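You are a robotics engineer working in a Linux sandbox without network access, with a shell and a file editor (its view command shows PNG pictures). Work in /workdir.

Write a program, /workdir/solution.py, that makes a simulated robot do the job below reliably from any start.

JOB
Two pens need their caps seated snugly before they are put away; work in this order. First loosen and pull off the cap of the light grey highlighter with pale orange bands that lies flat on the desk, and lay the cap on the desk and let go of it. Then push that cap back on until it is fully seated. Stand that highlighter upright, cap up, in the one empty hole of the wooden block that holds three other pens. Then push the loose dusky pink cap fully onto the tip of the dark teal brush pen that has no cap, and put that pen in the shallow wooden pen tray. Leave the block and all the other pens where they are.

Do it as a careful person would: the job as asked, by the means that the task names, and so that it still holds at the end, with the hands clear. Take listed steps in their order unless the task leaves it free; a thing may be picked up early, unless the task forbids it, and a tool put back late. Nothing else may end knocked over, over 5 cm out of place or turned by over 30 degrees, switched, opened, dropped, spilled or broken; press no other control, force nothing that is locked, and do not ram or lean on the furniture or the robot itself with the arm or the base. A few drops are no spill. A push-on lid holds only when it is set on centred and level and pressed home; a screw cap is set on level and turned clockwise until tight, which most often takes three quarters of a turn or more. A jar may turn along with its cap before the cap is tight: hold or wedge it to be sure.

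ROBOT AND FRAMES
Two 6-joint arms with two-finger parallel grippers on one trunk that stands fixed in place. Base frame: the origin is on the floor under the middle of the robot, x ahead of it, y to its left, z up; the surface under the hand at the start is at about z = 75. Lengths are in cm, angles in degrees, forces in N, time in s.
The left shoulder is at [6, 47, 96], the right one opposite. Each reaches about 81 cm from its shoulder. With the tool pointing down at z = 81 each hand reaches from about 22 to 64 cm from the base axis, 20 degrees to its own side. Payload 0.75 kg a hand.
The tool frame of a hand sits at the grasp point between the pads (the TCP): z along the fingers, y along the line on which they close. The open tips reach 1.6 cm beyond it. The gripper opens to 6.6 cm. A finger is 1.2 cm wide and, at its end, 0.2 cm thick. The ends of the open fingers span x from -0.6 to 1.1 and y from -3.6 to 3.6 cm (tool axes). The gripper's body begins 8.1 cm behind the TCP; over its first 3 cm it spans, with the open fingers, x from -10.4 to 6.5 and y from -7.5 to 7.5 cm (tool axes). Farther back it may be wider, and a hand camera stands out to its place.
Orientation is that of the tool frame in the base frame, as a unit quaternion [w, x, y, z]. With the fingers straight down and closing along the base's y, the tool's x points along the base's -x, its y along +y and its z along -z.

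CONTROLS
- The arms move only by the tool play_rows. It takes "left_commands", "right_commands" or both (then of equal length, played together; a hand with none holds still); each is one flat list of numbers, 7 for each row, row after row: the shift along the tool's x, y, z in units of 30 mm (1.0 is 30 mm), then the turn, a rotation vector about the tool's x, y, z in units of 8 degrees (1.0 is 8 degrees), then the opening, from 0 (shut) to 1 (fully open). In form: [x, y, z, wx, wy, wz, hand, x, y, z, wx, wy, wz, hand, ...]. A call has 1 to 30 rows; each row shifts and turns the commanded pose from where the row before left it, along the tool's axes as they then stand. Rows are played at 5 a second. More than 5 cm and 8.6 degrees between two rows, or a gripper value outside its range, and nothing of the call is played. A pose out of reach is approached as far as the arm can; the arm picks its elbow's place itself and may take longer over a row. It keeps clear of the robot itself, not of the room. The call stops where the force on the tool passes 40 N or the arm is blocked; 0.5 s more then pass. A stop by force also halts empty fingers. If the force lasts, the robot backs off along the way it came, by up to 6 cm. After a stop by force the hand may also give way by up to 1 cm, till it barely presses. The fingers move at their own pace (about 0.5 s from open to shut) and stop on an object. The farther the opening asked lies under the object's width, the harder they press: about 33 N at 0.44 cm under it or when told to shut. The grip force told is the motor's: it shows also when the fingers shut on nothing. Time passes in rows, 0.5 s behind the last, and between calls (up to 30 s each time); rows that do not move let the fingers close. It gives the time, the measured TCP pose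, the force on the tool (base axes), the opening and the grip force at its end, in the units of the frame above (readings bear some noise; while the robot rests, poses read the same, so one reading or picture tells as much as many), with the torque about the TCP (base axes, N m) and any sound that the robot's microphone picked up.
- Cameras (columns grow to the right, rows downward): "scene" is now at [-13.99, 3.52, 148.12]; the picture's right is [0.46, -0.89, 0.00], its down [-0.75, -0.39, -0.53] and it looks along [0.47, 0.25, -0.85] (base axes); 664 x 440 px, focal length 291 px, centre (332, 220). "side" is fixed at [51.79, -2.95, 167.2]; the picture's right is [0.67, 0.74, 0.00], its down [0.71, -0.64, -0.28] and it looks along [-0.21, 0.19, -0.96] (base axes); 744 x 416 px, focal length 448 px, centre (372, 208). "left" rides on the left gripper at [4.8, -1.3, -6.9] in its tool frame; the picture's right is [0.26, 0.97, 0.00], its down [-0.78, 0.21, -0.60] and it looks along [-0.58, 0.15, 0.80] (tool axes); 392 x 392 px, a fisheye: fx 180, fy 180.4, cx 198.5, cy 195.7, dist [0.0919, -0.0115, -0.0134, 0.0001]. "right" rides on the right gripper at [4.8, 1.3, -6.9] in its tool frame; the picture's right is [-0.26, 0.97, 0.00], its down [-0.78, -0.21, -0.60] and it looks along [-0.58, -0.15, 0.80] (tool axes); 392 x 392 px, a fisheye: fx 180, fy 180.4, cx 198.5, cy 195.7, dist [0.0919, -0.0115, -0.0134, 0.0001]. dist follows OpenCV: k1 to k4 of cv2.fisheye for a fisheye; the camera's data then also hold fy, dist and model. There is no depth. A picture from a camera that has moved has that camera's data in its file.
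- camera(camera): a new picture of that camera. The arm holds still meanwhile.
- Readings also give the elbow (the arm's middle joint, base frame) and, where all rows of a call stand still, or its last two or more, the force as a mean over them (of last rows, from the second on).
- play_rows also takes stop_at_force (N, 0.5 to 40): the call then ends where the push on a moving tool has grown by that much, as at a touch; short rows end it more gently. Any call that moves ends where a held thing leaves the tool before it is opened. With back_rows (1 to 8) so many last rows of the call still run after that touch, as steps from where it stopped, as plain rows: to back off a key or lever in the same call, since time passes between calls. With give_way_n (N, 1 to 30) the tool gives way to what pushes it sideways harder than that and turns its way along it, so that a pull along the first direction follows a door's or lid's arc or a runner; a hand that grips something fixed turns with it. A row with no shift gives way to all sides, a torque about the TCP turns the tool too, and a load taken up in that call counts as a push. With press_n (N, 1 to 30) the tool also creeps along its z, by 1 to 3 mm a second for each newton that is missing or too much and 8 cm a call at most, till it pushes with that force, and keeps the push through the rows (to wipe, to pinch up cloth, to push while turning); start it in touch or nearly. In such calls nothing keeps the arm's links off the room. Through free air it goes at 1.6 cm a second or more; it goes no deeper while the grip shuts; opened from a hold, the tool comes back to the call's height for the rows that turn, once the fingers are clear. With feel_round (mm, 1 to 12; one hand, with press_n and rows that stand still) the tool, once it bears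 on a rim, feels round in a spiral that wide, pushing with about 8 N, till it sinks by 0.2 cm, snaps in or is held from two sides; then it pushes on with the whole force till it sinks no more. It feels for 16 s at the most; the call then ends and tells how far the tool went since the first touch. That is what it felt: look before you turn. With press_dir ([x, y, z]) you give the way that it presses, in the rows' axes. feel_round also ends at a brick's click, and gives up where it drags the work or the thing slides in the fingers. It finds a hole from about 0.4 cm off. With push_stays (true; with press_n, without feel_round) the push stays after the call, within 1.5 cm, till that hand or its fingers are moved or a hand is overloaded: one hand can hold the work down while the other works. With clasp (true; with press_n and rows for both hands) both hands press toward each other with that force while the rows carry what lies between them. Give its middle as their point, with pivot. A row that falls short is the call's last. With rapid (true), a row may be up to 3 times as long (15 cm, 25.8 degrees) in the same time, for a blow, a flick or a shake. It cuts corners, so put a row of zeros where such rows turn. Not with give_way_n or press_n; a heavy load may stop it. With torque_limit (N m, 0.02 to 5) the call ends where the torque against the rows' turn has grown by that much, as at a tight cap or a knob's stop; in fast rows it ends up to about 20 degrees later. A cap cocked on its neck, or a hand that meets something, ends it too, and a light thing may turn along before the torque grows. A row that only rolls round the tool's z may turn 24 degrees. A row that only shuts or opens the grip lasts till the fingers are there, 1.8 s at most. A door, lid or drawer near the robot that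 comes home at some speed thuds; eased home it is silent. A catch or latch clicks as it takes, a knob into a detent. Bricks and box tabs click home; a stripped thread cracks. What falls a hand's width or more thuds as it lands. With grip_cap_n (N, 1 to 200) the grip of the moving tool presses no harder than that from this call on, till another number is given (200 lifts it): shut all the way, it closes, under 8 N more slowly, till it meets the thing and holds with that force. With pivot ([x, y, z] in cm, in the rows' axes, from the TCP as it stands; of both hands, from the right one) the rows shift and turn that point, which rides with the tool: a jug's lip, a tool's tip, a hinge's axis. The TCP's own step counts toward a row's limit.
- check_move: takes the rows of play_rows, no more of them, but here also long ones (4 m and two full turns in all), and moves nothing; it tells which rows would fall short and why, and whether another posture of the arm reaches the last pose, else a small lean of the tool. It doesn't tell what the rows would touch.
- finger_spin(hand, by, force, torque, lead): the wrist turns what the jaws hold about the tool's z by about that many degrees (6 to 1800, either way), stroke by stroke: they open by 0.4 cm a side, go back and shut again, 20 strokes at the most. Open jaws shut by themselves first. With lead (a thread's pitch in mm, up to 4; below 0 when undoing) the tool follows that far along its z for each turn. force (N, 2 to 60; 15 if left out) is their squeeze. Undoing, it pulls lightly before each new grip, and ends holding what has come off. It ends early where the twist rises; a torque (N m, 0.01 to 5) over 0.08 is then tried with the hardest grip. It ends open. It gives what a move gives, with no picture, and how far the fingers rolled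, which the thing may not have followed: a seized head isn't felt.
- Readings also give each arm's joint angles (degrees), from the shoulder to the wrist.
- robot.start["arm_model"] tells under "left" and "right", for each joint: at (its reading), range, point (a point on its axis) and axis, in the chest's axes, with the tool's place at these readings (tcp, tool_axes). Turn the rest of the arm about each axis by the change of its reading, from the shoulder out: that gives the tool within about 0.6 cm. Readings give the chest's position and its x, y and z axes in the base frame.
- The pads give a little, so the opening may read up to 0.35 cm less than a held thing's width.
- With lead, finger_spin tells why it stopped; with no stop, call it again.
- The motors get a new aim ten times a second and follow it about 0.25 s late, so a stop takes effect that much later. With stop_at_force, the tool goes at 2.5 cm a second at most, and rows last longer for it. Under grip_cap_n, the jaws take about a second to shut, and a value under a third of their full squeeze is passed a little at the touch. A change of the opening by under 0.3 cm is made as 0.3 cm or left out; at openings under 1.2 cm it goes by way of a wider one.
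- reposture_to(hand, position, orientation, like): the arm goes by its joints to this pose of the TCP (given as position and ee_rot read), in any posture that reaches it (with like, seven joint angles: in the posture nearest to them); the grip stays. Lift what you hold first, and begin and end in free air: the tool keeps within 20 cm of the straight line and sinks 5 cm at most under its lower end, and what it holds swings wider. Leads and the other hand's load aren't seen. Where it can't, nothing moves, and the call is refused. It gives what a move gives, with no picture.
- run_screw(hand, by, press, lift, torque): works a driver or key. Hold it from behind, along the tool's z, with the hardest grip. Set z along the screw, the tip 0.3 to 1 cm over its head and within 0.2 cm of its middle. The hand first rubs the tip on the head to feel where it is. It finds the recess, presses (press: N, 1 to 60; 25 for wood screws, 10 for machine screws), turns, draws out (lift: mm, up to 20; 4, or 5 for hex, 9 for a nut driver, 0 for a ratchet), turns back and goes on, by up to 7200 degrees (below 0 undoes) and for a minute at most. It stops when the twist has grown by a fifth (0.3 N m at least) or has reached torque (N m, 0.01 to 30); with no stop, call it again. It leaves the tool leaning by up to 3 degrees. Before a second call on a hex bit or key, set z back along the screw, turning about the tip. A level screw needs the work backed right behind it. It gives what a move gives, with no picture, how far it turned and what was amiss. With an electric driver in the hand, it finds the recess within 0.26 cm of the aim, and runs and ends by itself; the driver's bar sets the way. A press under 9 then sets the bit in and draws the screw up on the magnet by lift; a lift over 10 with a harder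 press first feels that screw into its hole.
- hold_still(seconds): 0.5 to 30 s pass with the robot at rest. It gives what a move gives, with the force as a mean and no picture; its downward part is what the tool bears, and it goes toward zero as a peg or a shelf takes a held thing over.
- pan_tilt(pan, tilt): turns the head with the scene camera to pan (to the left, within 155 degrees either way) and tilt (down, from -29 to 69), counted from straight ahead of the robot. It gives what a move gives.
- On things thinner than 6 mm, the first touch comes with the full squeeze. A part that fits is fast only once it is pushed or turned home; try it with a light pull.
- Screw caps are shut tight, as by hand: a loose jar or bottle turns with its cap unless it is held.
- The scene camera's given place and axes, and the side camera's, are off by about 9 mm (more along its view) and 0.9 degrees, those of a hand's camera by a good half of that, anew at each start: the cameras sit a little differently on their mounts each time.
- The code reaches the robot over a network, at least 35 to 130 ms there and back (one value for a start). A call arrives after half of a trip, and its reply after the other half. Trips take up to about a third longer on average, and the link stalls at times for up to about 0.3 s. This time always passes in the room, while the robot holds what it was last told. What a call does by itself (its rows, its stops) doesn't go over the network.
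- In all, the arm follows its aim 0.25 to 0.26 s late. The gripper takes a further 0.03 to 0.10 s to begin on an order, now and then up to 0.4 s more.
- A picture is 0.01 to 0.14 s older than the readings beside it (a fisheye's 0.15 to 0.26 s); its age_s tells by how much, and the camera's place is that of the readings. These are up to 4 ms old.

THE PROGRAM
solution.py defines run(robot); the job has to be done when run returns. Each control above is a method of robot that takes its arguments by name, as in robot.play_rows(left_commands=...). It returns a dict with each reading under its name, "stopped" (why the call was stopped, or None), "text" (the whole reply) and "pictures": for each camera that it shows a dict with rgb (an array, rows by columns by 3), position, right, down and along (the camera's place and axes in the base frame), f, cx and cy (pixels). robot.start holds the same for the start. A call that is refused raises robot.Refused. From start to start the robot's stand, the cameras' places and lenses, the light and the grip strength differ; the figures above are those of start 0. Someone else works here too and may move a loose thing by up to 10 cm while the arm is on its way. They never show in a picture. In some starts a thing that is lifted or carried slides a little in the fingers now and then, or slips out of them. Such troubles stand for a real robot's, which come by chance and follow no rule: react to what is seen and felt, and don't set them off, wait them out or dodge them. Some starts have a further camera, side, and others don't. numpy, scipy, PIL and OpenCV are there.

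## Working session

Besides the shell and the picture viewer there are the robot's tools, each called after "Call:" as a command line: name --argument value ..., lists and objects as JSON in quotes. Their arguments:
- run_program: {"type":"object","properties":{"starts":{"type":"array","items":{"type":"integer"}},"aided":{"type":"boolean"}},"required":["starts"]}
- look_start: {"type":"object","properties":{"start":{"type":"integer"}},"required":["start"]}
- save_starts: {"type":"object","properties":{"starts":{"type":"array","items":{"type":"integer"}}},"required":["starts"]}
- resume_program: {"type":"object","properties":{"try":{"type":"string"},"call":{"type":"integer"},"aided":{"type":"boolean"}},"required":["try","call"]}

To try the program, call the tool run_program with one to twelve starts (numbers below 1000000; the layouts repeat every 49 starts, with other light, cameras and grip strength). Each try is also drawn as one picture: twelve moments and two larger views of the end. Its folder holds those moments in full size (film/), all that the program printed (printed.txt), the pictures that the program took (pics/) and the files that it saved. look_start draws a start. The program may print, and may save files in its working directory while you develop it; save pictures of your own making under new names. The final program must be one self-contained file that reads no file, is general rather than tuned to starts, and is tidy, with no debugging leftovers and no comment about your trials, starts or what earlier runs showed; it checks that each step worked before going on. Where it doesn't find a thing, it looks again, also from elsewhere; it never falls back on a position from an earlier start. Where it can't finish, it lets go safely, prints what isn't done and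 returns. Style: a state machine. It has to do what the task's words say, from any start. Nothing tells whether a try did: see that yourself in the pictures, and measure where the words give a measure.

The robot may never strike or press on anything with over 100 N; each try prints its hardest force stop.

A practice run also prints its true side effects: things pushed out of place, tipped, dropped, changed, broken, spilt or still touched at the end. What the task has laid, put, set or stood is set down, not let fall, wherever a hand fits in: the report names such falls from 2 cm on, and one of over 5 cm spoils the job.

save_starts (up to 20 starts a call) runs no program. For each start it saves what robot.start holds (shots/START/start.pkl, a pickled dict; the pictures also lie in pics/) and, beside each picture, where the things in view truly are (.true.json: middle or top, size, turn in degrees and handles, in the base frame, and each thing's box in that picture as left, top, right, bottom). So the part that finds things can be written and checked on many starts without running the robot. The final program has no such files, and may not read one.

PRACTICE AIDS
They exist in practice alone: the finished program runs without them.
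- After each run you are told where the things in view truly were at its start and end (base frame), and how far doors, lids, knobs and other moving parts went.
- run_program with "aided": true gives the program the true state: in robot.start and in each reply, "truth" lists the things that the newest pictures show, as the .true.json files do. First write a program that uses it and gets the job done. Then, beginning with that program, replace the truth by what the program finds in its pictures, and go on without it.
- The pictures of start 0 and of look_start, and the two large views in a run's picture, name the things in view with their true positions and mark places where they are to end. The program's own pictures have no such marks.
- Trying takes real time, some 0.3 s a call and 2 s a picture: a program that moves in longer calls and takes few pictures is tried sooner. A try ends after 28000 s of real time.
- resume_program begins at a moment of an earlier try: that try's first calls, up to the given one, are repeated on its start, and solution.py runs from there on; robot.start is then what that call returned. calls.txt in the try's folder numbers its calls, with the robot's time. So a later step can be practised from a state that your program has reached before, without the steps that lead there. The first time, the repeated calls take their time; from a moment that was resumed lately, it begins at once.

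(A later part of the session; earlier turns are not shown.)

```bash
cd /workdir/dev; ls -la; wc -l *.py; cat build.sh; cat dbg.py; cat ed.py
```

```text
total 252
drwxr-xr-x 2 agent agent  4096 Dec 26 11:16 .
drwxr-xr-x 8 agent agent  4096 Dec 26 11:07 ..
-rw-r--r-- 1 agent agent   827 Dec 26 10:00 an1.py
-rw-r--r-- 1 agent agent   619 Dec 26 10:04 an2.py
-rw-r--r-- 1 agent agent   831 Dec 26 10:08 an3.py
-rw-r--r-- 1 agent agent   900 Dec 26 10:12 an4.py
-rw-r--r-- 1 agent agent   892 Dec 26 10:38 an5.py
-rw-r--r-- 1 agent agent   694 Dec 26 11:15 an6.py
-rw-r--r-- 1 agent agent  2618 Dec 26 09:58 base.py
-rwxr-xr-x 1 agent agent   307 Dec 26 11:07 build.sh
-rw-r--r-- 1 agent agent  6033 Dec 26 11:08 dbg.py
-rw-r--r-- 1 agent agent  1451 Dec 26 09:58 e1.py
-rw-r--r-- 1 agent agent  1320 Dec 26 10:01 e2.py
-rw-r--r-- 1 agent agent  2841 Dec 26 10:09 e3.py
-rw-r--r-- 1 agent agent  1375 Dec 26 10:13 e4.py
-rw-r--r-- 1 agent agent  3863 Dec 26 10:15 e5.py
-rw-r--r-- 1 agent agent  1704 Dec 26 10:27 e6.py
-rw-r--r-- 1 agent agent  2812 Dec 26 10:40 e7.py
-rw-r--r-- 1 agent agent   449 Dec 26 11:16 ed.py
-rw-r--r-- 1 agent agent  6127 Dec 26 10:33 fing.pkl
-rw-r--r-- 1 agent agent  2277 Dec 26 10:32 fing.py
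-rw-r--r-- 1 agent agent   653 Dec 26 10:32 fing2.py
-rw-r--r-- 1 agent agent  2869 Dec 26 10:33 fing3.py
-rw-r--r-- 1 agent agent  1611 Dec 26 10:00 kin.py
-rw-r--r-- 1 agent agent  4894 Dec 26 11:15 lib.py
-rw-r--r-- 1 agent agent   738 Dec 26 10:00 mont.py
-rw-r--r-- 1 agent agent 10383 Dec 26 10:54 old_see.py
-rw-r--r-- 1 agent agent  4252 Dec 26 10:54 old_shape.py
-rw-r--r-- 1 agent agent 11780 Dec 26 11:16 p_arm.py
-rw-r--r-- 1 agent agent  7368 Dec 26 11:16 p_cap.py
-rw-r--r-- 1 agent agent  8085 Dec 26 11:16 p_find.py
-rw-r--r-- 1 agent agent  6615 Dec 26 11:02 p_geom.py
-rw-r--r-- 1 agent agent  6348 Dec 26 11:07 p_job.py
-rw-r--r-- 1 agent agent  8141 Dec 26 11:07 p_put.py
-rw-r--r-- 1 agent agent 10468 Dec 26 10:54 p_see.py
-rw-r--r-- 1 agent agent  7139 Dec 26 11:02 p_shape.py
-rw-r--r-- 1 agent agent 11562 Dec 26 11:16 p_work.py
-rw-r--r-- 1 agent agent   890 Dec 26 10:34 t1.py
-rw-r--r-- 1 agent agent  5774 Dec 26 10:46 t2.out
-rw-r--r-- 1 agent agent  1273 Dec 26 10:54 t2.py
-rw-r--r-- 1 agent agent   798 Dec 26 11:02 t3.py
-rw-r--r-- 1 agent agent  1447 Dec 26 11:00 t4.py
-rw-r--r-- 1 agent agent   388 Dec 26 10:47 v1.py
-rw-r--r-- 1 agent agent   557 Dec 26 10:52 v2.py
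    20 an1.py
    14 an2.py
    20 an3.py
    15 an4.py
    22 an5.py
    11 an6.py
    54 base.py
    98 dbg.py
    28 e1.py
    24 e2.py
    49 e3.py
    25 e4.py
    65 e5.py
    36 e6.py
    50 e7.py
    11 ed.py
    45 fing.py
    12 fing2.py
    56 fing3.py
    30 kin.py
    71 lib.py
    15 mont.py
   193 old_see.py
    74 old_shape.py
   251 p_arm.py
   146 p_cap.py
   166 p_find.py
   185 p_geom.py
   161 p_job.py
   157 p_put.py
   200 p_see.py
   124 p_shape.py
   237 p_work.py
    14 t1.py
    15 t2.py
    10 t3.py
    22 t4.py
     6 v1.py
    11 v2.py
  2743 total
#!/bin/bash
cd /workdir/dev
P="p_geom.py p_arm.py p_see.py p_shape.py p_find.py p_work.py p_cap.py p_put.py p_job.py"
if [ "$1" = final ]; then cat $P > ../solution.py; else (cat $P; echo "DEV_TRIES = ${1:-1}"; cat dbg.py $2) > ../solution.py; fi
python -m py_compile ../solution.py && wc -l ../solution.py


import pickle, time, traceback, functools, os
np.set_printoptions(precision=2, suppress=True, linewidth=200)
LOG = open('log.txt', 'w')
def say(*a):
    print(*a, file=LOG, flush=True)
class Spy:
    def __init__(s, robot):
        s.r = robot; s.start = robot.start; s.Refused = robot.Refused; s.log = []; s.n = 0; s.last = robot.start; s.truth = {}
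        s.upd(robot.start)
    def upd(s, rep):
        for t in rep.get('truth', []): s.truth[t['name']] = dict(t, call=s.n)
    def __getattr__(s, name):
        def call(**kw):
            rep = getattr(s.r, name)(**kw); s.n += 1
            if 'time' in rep: s.last = rep
            s.upd(rep)
            if rep.get('stopped') or 'heard' in rep.get('text', ''):
                say('  !!', s.n, name, rep.get('stopped'), [l for l in rep['text'].split('\n') if 'heard' in l])
            return rep
        return call
SPY = None
TRUE = {'highlighter': 'apricot highlighter', "highlighter's cap": 'apricot highlighter cap', 'pink cap': 'rose pen cap', 'brush pen': 'rose brush pen'}
def tru(thing):
    t = SPY.truth.get(TRUE[thing.name])
    return '' if not t or t['call'] < SPY.n - 2 else f"true {t['centre']} y{t['yaw']} t{t['tilt']}"
def fp(p): return f"{p.p} hd {np.degrees(np.arctan2(p.R[1,0],p.R[0,0])):.1f} el {np.degrees(np.arcsin(np.clip(p.R[2,0],-1,1))):.1f}"
def fhold(h):
    c = h.local(PINCH); return f"hold at {c[0]:.2f} y {c[1]:.2f} deep {c[2]:.2f} lean {np.degrees(np.arcsin(abs(h.R[2,0]))):.1f} yaw {np.degrees(np.arcsin(h.R[1,0])):.1f}"
def draw(view, sights, Z=2):
    im = cv2.resize(np.ascontiguousarray(view.rgb[..., ::-1].astype(np.uint8)), None, fx=Z, fy=Z, interpolation=cv2.INTER_CUBIC)
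    for S in sights:
        if S.view is not view: continue
        px = S.outline(S.body.place())[1]
        for p, g in zip(px, np.sqrt(S.weights / S.shape.weight)):
            a = tuple(np.round(((p + .5) * Z - .5) * 16).clip(-1e5, 1e5).astype(int).tolist())
            cv2.circle(im, a, 18, (0, int(255 * min(1, 2 * g)), int(255 * min(1, 2 - 2 * g))), -1, cv2.LINE_AA, 4)
    return im
def dump(look, tag=''):
    os.makedirs('looks', exist_ok=True)
    for arm, v in look.views.items():
        im = draw(v, look.sights); cv2.putText(im, f'{SPY.n} {arm.side} {tag}', (4, 20), 0, .7, (255, 255, 255), 2)
        cv2.imwrite(f'look_{SPY.n:03d}_{arm.side[0]}.jpg', im, [1, 88])
def wrap(cls, name, after=None, before=None):
    f = getattr(cls, name)
    @functools.wraps(f)
    def g(self, *a, **k):
        if before: before(self, *a, **k)
        r = f(self, *a, **k)
        if after: after(self, r, *a, **k)
        return r
    setattr(cls, name, g)
def _keep(look, r):
    dump(look)
    say(f'   look {SPY.n}', [round(S.score(), 2) for S in look.sights])
    for arm in look.hands:
        say(f'      {arm.side[0]} w {arm.width} bias', arm.bias.p, np.degrees(rotation_vector(arm.bias.R)), *((fhold(arm.load.hold), tru(arm.load)) if arm.load else ()))
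wrap(Look, 'keep', _keep)
_see = Look.see
def see(self, arm, shape, body, slack, least=0.0, name=None):
    try: return _see(self, arm, shape, body, slack, least, name)
    except Trouble:
        S = Sight(self.views[arm], shape, body); sc = S.seek(slack); S.measure(body.place(), 2); self.sights.append(S); dump(self, 'FAIL'); say('   see failed', SPY.n, arm.side, name, round(sc, 2)); raise
Look.see = see
wrap(Rig, 'move', lambda s, r, goals, *a, **k: say(f'   move {SPY.n}', *(f"{arm.side[0]} err {arm.hand.point(PINCH) - g.point(PINCH)} {arm.hand.gap(g)[1]:.1f}deg at {arm.hand.point(PINCH)}" for arm, g in goals.items())))
wrap(Rig, 'travel', lambda s, r, arm, g: say(f'   travel {SPY.n} {arm.side[0]} to', g.point(PINCH), 'err', arm.hand.point(PINCH) - g.point(PINCH), 'margin', round(arm.chain.margin(arm.q)), np.degrees(arm.q).round()))
wrap(Hands, 'recognise', lambda s, r, arm, t: say('  recognised', t.name, t.capped, fp(slid(t.pose, t.shape.centre[0])), tru(t)))
wrap(Hands, 'pinch', None, lambda s, t, pick: say('  pinch', t.name, pick.arm.side, round(pick.ease, 1), fhold(pick.hold), 'roll', pick.roll))
wrap(Hands, 'free_place', lambda s, r, *a: say('  place', fp(r)))
wrap(Desk, 'find', lambda s, r, t, v, near=None: say('  find', t.name, r, r and fp(slid(t.pose, t.shape.centre[0])), r and round(v.rate(t.shape, t.pose), 2), tru(t)))
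wrap(Desk, 'find_block', lambda s, r, v: say('  block', r, r and (fp(s.block.pose), s.hole, round(v.rate(s.block.shape, s.block.pose), 2))))
wrap(Desk, 'find_tray', lambda s, r, v: say('  tray', r, r and (fp(s.tray.pose), round(v.rate(s.tray.shape, s.tray.pose), 2))))
wrap(Capping, 'plan', lambda s, r: say('  meeting', fp(r[0]), 'ups', r[0].R[:, 2], r[1].R[:, 2]))
def _obs(s, r, *a):
    T = [SPY.truth.get(TRUE[t.name]) for t in (s.pen, s.cap)]
    say('  MISFIT', np.array(r), 'true gap', T[0] and T[1] and round(norm(np.subtract(T[0]['centre'], T[1]['centre'])) + s.pen.forms[False][0].centre[0] - s.cap.shape.centre[0], 2))
wrap(Capping, 'observe', _obs)
wrap(Standing, 'observe', lambda s, r, *a: say('  HOLE', s.mouth(), s.arm.load and np.array(s.misfit()), tru(s.pen)))
wrap(Standing, 'plan', lambda s, r, *a: say('  behind', r))
wrap(Standing, 'stands', lambda s, r, *a: say('  stands', r, tru(s.pen)))
def snapshot(job):
    robot = job.robot; job.robot = job.rig.robot = None
    try: pickle.dump(job.__dict__, open(f'state_{SPY.n:03d}.pkl', 'wb'))
    except Exception as e: say('no snapshot', e)
    job.robot = job.rig.robot = robot
for _n in list(Job.STEPS) + ['prepare', 'survey', 'finish', 'recover', 'give_up']:
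    wrap(Job, _n, None, (lambda n: lambda s: say(f'== {n} call {SPY.n} t {SPY.last["time"]} cpu {time.process_time():.0f}'))(_n))
_init = Trouble.__init__
def _trouble(self, *a):
    _init(self, *a); say('  TROUBLE', SPY.n, *a)
Trouble.__init__ = _trouble
def run(robot):
    global SPY
    SPY = Spy(robot); job = Job(SPY); job.TRIES = int(DEV_TRIES)
    try: job.run()
    except Exception: say(traceback.format_exc()); print(traceback.format_exc()[-600:])
    say('END', SPY.n, SPY.last['time'], job.todo)
import sys
def sub(f, *pairs):
    s = open('/workdir/dev/' + f).read()
    for a, b in zip(pairs[::2], pairs[1::2]):
        if s.count(a) != 1: print('!!! count', s.count(a), f, a[:70])
        s = s.replace(a, b)
    open('/workdir/dev/' + f, 'w').write(s)
def between(f, a, b, new):
    s = open('/workdir/dev/' + f).read()
    i = s.index(a); j = s.index(b, i + 1) if b else len(s)
    open('/workdir/dev/' + f, 'w').write(s[:i] + new + s[j:])
```

```bash
cd /workdir/dev; cat p_geom.py p_arm.py
```

```text
from collections import Counter, namedtuple
from itertools import product

import cv2
import numpy as np
from scipy import ndimage
from scipy.spatial.transform import Rotation

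SIDES = ("left", "right")
EX, EY, UP = np.eye(3)
PINCH = np.array([0.35, 0.0, 1.15])  # where a rod's axis passes between the fingertips, in the tool's frame
rad = np.radians


def norm(v):
    return float(np.linalg.norm(v))


def unit(v):
    v = np.asarray(v, float)
    return v / (np.linalg.norm(v, axis=-1, keepdims=True) + 1e-12)


def across(v, axis):
    """The part of v that is square to the unit vector axis."""
    return v - axis * (v @ axis)


def heading(degrees):
    return np.array([np.cos(rad(degrees)), np.sin(rad(degrees)), 0.0])


def angle_between(a, b):
    return float(np.degrees(np.arccos(np.clip(unit(a) @ unit(b), -1, 1))))


def rotation(vector):
    return cv2.Rodrigues(np.asarray(vector, float))[0]


def rotation_vector(matrix):
    return Rotation.from_matrix(matrix).as_rotvec()


def turning(a, b):
    """The smallest rotation that takes direction a to direction b."""
    return rotation(unit(np.cross(a, b)) * rad(angle_between(a, b)))


class Pose:
    """A place p and an orientation R."""

    def __init__(self, p, R):
        self.p, self.R = np.array(p, float), np.array(R, float)

    def __mul__(self, other):
        return Pose(self.point(other.p), self.R @ other.R)

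    def inverse(self):
        return Pose(-self.R.T @ self.p, self.R.T)

    def point(self, local):
        return np.asarray(local, float) @ self.R.T + self.p

    def local(self, point):
        return (np.asarray(point, float) - self.p) @ self.R

    def shifted(self, by):
        return Pose(self.p + by, self.R)

    def turned(self, by, about):
        return Pose(about + by @ (self.p - about), by @ self.R)

    def towards(self, other, share):
        turn = rotation_vector(self.R.T @ other.R)
        return Pose(self.p + share * (other.p - self.p), self.R @ rotation(share * turn))

    def gap(self, other):
        """Distance in cm and in degrees."""
        return norm(other.p - self.p), np.degrees(norm(rotation_vector(self.R.T @ other.R)))


HERE = Pose(np.zeros(3), np.eye(3))


class Chain:
    """Kinematics of one arm, in the base frame."""

    WEIGHTS = np.array([1, 1, 1, 20, 20, 20.0])

    def __init__(self, start, side):
        model = start["arm_model"][side]
        chest = Pose(start["chest position"], np.array(start["chest axes"], float).T)
        self.used = [i for i, axis in enumerate(model["axis"]) if norm(axis) > 0.5]
        self.at = rad(np.array(model["at"])[self.used])
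        self.limits = rad(np.array(model["range"])[self.used])
        self.points = chest.point(np.array(model["point"])[self.used])
        self.axes = unit(np.array(model["axis"])[self.used] @ chest.R.T)
        axes = Rotation.from_matrix(np.array(model["tool_axes"]).T).as_matrix()
        self.tool = chest * Pose(model["tcp"], axes)

    def links(self, q):
        """The tool's pose, and a point on and the axis of every joint."""
        R, t, points, axes = np.eye(3), np.zeros(3), [], []
        for axis, point, turn in zip(self.axes, self.points, q - self.at):
            points.append(R @ point + t)
            axes.append(R @ axis)
            step = rotation(axis * turn)
            t, R = t + R @ (point - step @ point), R @ step
        return Pose(t, R) * self.tool, np.array(points), np.array(axes)

    def pose(self, q):
        return self.links(q)[0]

    def jacobian(self, q):
        pose, points, axes = self.links(q)
        return pose, np.vstack([np.cross(axes, pose.p - points).T, axes.T])

    def solve(self, goal, q):
        """Joint angles for a pose, iterated from q, and what is left of the error."""
        q = np.array(q, float)
        for _ in range(40):
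            pose, J = self.jacobian(q)
            error = np.r_[goal.p - pose.p, rotation_vector(goal.R @ pose.R.T)] * self.WEIGHTS
            if norm(error) < 1e-3:
                break
            J = J * self.WEIGHTS[:, None]
            step = np.linalg.solve(J.T @ J + np.eye(6) * min(4.0, error @ error + 1e-3), J.T @ error)
            q += step * min(1.0, 0.5 / np.abs(step).max())
        return q, norm(error)

    def posture(self, goal):
        """The elbow-up, wrist-down joint angles for a pose, or None where it is out of reach."""
        shoulder, wrist = self.points[1], goal.point(self.tool.local(self.points[4]))
        out, was = wrist - shoulder, self.points[4] - shoulder
        if norm(out) > norm(self.points[2] - shoulder) + norm(self.points[4] - self.points[2]):
            return None
        swing = np.arctan2(np.cross(was, out)[2], was[:2] @ out[:2]) * self.axes[0][2]
        q = np.array([self.at[0] + swing, rad(30), rad(70), 0.0, rad(60), 0.0])
        turn = self.pose(q).R.T @ goal.R
        q[5] = np.arctan2(turn[1, 0] - turn[0, 1], turn[0, 0] + turn[1, 1]) * np.sign(self.axes[5] @ self.tool.R[:, 2])
        q, error = self.solve(goal, q)
        if q[4] < 0:
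            q, error = self.solve(goal, q * [1, 1, 1, 1, -1, 1] + [0, 0, 0, np.pi, 0, np.pi])
        return (q + np.pi) % (2 * np.pi) - np.pi if error < 0.05 else None

    def margin(self, q):
        """Degrees left to the nearest joint limit, stretched elbow or straight wrist."""
        if q is None:
            return -90.0
        to_limits = min((q - self.limits[:, 0]).min(), (self.limits[:, 1] - q).min())
        return float(np.degrees(min(to_limits, q[2] - rad(22), q[4] - rad(15))))


def grasp_frame(axis, approach, lean):
    """Tool axes for holding a rod whose axis points to the camera's side, that end leading by lean degrees."""
    approach = unit(across(np.asarray(approach, float), axis))
    z = np.cos(rad(lean)) * approach + np.sin(rad(lean)) * axis
    x = np.cos(rad(lean)) * axis - np.sin(rad(lean)) * approach
    return np.column_stack([x, np.cross(z, x), z])


def camera_pose(picture):
    axes = np.array([picture["right"], picture["down"], picture["along"]], float).T
    return Pose(picture["position"], Rotation.from_matrix(axes).as_matrix())


def level(place, degrees):
    """A pose that is only turned about the vertical."""
    return Pose(place, rotation(UP * rad(degrees)))


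def upright(pose, up):
    """The same rod, with its z axis rolled towards a direction."""
    x = pose.R[:, 0]
    z = unit(across(up, x))
    return Pose(pose.p, np.column_stack([x, np.cross(z, x), z]))


def rolled(pose, degrees):
    return pose * Pose(np.zeros(3), rotation(EX * rad(degrees)))


def slid(pose, by):
    return pose.shifted(by * pose.R[:, 0])


# ---------------------------------------------------------------- moving

DESK = 75.0
STICTION = rad([0.12, 0.95, 0.35, 0.12, 0.2, 0.12])
STIFFNESS = 100 * np.array([110, 200, 200, 55, 55, 55.0])  # N cm per radian
FINGER_BALLS = np.array([(0.35, 0.2, 1.1, 0.55), (0.2, 0.7, -0.5, 1.0), (0, 1.2, -2.2, 1.4), (0, 1.8, -4.6, 2.0)])
HAND_BALLS = np.array([(0, -5.5, -9.5, 2.3), (0, 0, -9.5, 2.3), (0, 5.5, -9.5, 2.3), (4.8, 0, -8.8, 2.8),
                       (-5.5, 0, -10, 1.6), (-9.0, 0, -9.5, 1.7), (0, 0, -14, 4.0)])
PARKING = np.array([30, 0, 100.0])
OWN_STAND = (Pose([-15, 0, 42], np.eye(3)), np.array([30, 70, 42.0]))


class Trouble(Exception):
    """A step did not work out."""


class Arm:
    """One arm: what it reads, what it was last told, and what it holds."""

    def __init__(self, start, side):
        self.side, self.chain = side, Chain(start, side)
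        self.outward = EY if side == "left" else -EY
        self.read(start)
        self.aim = self.q.copy()
        self.learnt = np.zeros((2, 6))
        self.opening = 1.0
        self.bias = HERE  # where the hand truly is, seen from where it is read
        self.mount = self.pose.inverse() * camera_pose(start["pictures"][side])
        self.load = None

    @property
    def hand(self):
        return self.pose * self.bias

    def read(self, reply):
        side = self.side
        w, x, y, z = reply[side + "_ee_rot"]
        self.pose = Pose(reply[side + "_position"], Rotation.from_quat([x, y, z, w]).as_matrix())
        self.q = self.chain.solve(self.pose, rad(np.array(reply[side + "_joint angles"])[self.chain.used]))[0]
        self.width = reply[side + "_gripper_width"]

    def balls(self, q, width=None, loaded=True):
        """Balls (x, y, z, radius) that cover the forearm, the hand and what it holds."""
        pose, points, _ = self.chain.links(q)
        fingers = FINGER_BALLS + [0, (self.width if width is None else width) / 2, 0, 0]
        own = np.vstack([fingers, fingers * [1, -1, 1, 1], HAND_BALLS])
        if self.load and loaded:
            own = np.vstack([own, self.load.balls(self.load.hold)])
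        forearm = np.c_[np.linspace(points[4], points[2], 6), np.full(6, 4.0)]
        return np.vstack([np.c_[pose.point(own[:, :3]), own[:, 3]], forearm])

    def rows(self, aims):
        """Rows of play_rows that take the commanded pose through these joint angles."""
        rows, pose = [], self.chain.pose(self.aim)
        for q in aims:
            following = self.chain.pose(q)
            step = pose.inverse() * following
            rows.append([*(step.p / 3.0), *(np.degrees(rotation_vector(step.R)) / 8.0), self.opening])
            pose = following
        return rows

    def line(self, q, goal):
        """Joint angles along the straight way from q to a pose as read."""
        start, path = self.chain.pose(q), [q]
        far, turn = start.gap(goal)
        count = int(max(far / 1.5, turn / 5.0)) + 1
        for k in range(1, count + 1):
            q, error = self.chain.solve(start.towards(goal, k / count), path[-1])
            if error > 0.1 or self.chain.margin(q) < -10:
                raise Trouble(f"the {self.side} arm cannot reach that far")
            path.append(q)
        return path

    def band(self, q):
        """How far the command must lie under and over each joint's angle before the joint gives."""
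        points = self.chain.links(q)[1]
        load = norm((points[4] - points[1])[:2]) - 31.0
        band = np.array([-STICTION, STICTION]) + self.learnt
        band[:, 1] -= load * rad([0.055, 0.028])
        return band

    def rest(self, q, push=(0, 0, 0)):
        """The command under which the joints stay at q while the hand exerts a force."""
        return q + self.band(q).mean(axis=0) + np.asarray(push) @ self.chain.jacobian(q)[1][:3] / STIFFNESS

    def aims_along(self, path):
        """Commands that lead each joint by its friction, so that it follows the path."""
        aims = []
        for before, q in zip(path, path[1:]):
            low, high = self.band(q)
            aims.append(q + low + (high - low) * np.clip(0.5 + (q - before) / rad(0.08), 0, 1))
        return aims

    def learn(self, path):
        """Adjusts the friction band by how far the joints fell short of a path's end."""
        short = np.clip(path[-1] - self.q, -rad(0.8), rad(0.8))
        for joint, (last, whole) in enumerate(zip(path[-1] - path[-2], path[-1] - path[0])):
            if joint not in (1, 2):
                self.learnt[:, joint] += 0.35 * short[joint]
            elif abs(last) > rad(0.04):
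                stuck = abs(whole) > rad(0.1) and abs(self.q[joint] - path[0][joint]) < 0.35 * abs(whole)
                self.learnt[int(last > 0), joint] += 0.6 * short[joint] + stuck * np.sign(last) * rad(0.12)
        middle, half = self.learnt.mean(axis=0), (self.learnt[1] - self.learnt[0]) / 2
        self.learnt = middle + np.outer([-1, 1], np.clip(half, -0.5 * STICTION, STICTION))


def ball_gap(some, others):
    return float((np.linalg.norm(some[:, None, :3] - others[:, :3], axis=2) - some[:, 3:] - others[:, 3]).min())


def box_gap(balls, pose, half):
    out = np.abs(pose.local(balls[:, :3])) - half
    return float((np.linalg.norm(np.maximum(out, 0), axis=1) + np.minimum(out.max(1), 0) - balls[:, 3]).min())


def height(balls):
    return float((balls[:, 2] - balls[:, 3]).min()) - DESK


class Rig:
    """Moves the arms by their readings, making up for friction and give in the joints."""

    def __init__(self, robot):
        self.robot = robot
        self.left, self.right = self.arms = [Arm(robot.start, side) for side in SIDES]
        self.boxes = {"stand": OWN_STAND}
        self.sounds = ""

    def other(self, arm):
        return self.right if arm is self.left else self.left

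    def read(self, reply):
        for arm in self.arms:
            arm.read(reply)
        self.sounds += "".join(line for line in reply["text"].splitlines() if line.startswith("heard"))
        return reply

    def room(self, balls, but=None):
        return min(box_gap(balls, *box) for name, box in self.boxes.items() if name != but)

    def play(self, aims):
        """Plays lists of commanded joint angles, {arm: aims}."""
        count = max(len(path) for path in aims.values())
        aims = {arm: [arm.aim] + list(path) + [path[-1]] * (count - len(path)) for arm, path in aims.items()}
        fine = {arm: [] for arm in aims}
        for k in range(count):
            gaps = [arm.chain.pose(path[k]).gap(arm.chain.pose(path[k + 1])) for arm, path in aims.items()]
            parts = int(max(max(far / 3.0, turn / 7.0) for far, turn in gaps)) + 1
            for arm, path in aims.items():
                fine[arm] += list(np.linspace(path[k], path[k + 1], parts + 1)[1:])
        for first in range(0, len(next(iter(fine.values()))), 30):
            commands = {arm.side + "_commands": np.ravel(arm.rows(path[first:first + 30])).tolist()
                        for arm, path in fine.items()}
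            reply = self.read(self.robot.play_rows(**commands))
            for arm, path in fine.items():
                arm.aim = arm.q.copy() if reply["stopped"] else path[first:first + 30][-1]
            if reply["stopped"]:
                raise Trouble(f"a move was stopped: {reply['stopped']}")
            for arm in self.arms:
                if arm.load and arm.width < 0.4:
                    raise Trouble(f"the {arm.load.name} slipped out of the fingers")

    def follow(self, paths, free=True):
        """Follows paths of joint angles, {arm: path}, and ends with the joints unloaded."""
        aims = {}
        for arm, path in paths.items():
            lead = arm.aims_along(path)
            aims[arm] = lead + [lead[-1], lead[-1], arm.rest(path[-1])]
        self.play(aims)
        if free:
            for arm, path in paths.items():
                arm.learn(path)

    def move(self, goals, within=0.3, tries=1, free=True):
        """Moves hands straight to poses, {arm: pose}, and corrects until they are read within so many cm."""
        for _ in range(tries):
            self.follow({arm: arm.line(arm.q, goal * arm.bias.inverse()) for arm, goal in goals.items()}, free)
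            goals = {arm: goal for arm, goal in goals.items()
                     if norm(arm.hand.point(PINCH) - goal.point(PINCH)) > within}
            if not goals:
                break

    def travel(self, arm, goal):
        """Takes a hand to a distant pose, on the lowest way that stays clear of everything."""
        end, other = arm.chain.posture(goal), self.other(arm)
        if end is None:
            raise Trouble(f"the {arm.side} arm cannot reach that far")
        if ball_gap(arm.balls(end), other.balls(other.q)) < 1.5:
            self.step_aside(other, arm.balls(end))
        others = other.balls(other.q)

        def leeway(q):
            balls = arm.balls(q)
            return [min(self.room(balls), 3.0), min(ball_gap(balls, others), 3.0), min(height(balls), 5.0)]

        needed, ways = np.minimum(leeway(arm.q), leeway(end)), []
        for lift, aside in ((0, 0), (3, 0), (0, 5), (6, 0), (4, 8), (10, 0), (16, 0), (12, 10), (22, 0), (20, 16)):
            by = lift * UP + aside * arm.outward
            try:
                out, back = arm.line(arm.q, arm.pose.shifted(by)), arm.line(end, goal.shifted(by))
            except Trouble:
                continue
            count = int(np.abs(back[-1] - out[-1]).max() / rad(6)) + 2
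            path = out[:-1] + list(np.linspace(out[-1], back[-1], count)) + back[-2::-1]
            ways.append((float((np.min([leeway(q) for q in path], axis=0) - needed).min()), path))
            if ways[-1][0] > -0.3:
                break
        shortfall, path = max(ways, key=lambda way: way[0], default=(-9, None))
        if shortfall < -2.0:
            raise Trouble(f"the {arm.side} arm has no clear way")
        arm.bias = HERE
        self.follow({arm: path})

    def step_aside(self, arm, balls):
        """Takes a hand out of the space that some balls fill."""
        for aside, back, lift in sorted(product((4, 8, 14, 22), (0, 8), (0, 5, 14)), key=norm):
            goal = arm.pose.shifted(aside * arm.outward - back * EX + lift * UP)
            q = arm.chain.posture(goal)
            if arm.chain.margin(q) > 0 and min(ball_gap(arm.balls(q), balls), self.room(arm.balls(q))) > 3:
                return self.travel(arm, goal)
        raise Trouble(f"the {arm.side} arm cannot make room")

    def park(self, arm):
        self.travel(arm, Pose(PARKING + 42 * arm.outward, grasp_frame(-EX, -UP, 0)))

    def grip(self, arm, width):
        opening = float(np.clip(width / 6.6, 0, 1))
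        if opening != arm.opening:
            arm.opening = opening
            self.play({arm: [arm.aim] * 4})

    def touch_down(self, arm, goal, deepest):
        """Lowers a hand through a pose till it rests on something. Tells whether it met anything."""
        for below in np.arange(goal.p[2] - arm.hand.p[2] + 0.8, deepest, 0.45):
            aim, before = goal.shifted(-below * UP), arm.hand.p[2]
            self.move({arm: aim}, free=False)
            if arm.hand.p[2] - aim.p[2] > 0.55 and before - arm.hand.p[2] < 0.2 and below > -2.2:
                self.play({arm: [arm.rest(arm.q)]})
                return True
        return False

    def squeeze(self, pushes, forces, enough):
        """Both hands stay in place and exert a growing force, {arm: direction}, till it is enough."""
        stay, self.sounds = {arm: arm.q.copy() for arm in pushes}, ""
        for force in forces:
            self.play({arm: [arm.rest(stay[arm], force * way)] * 2 for arm, way in pushes.items()})
            if enough():
                return True
        return False
```

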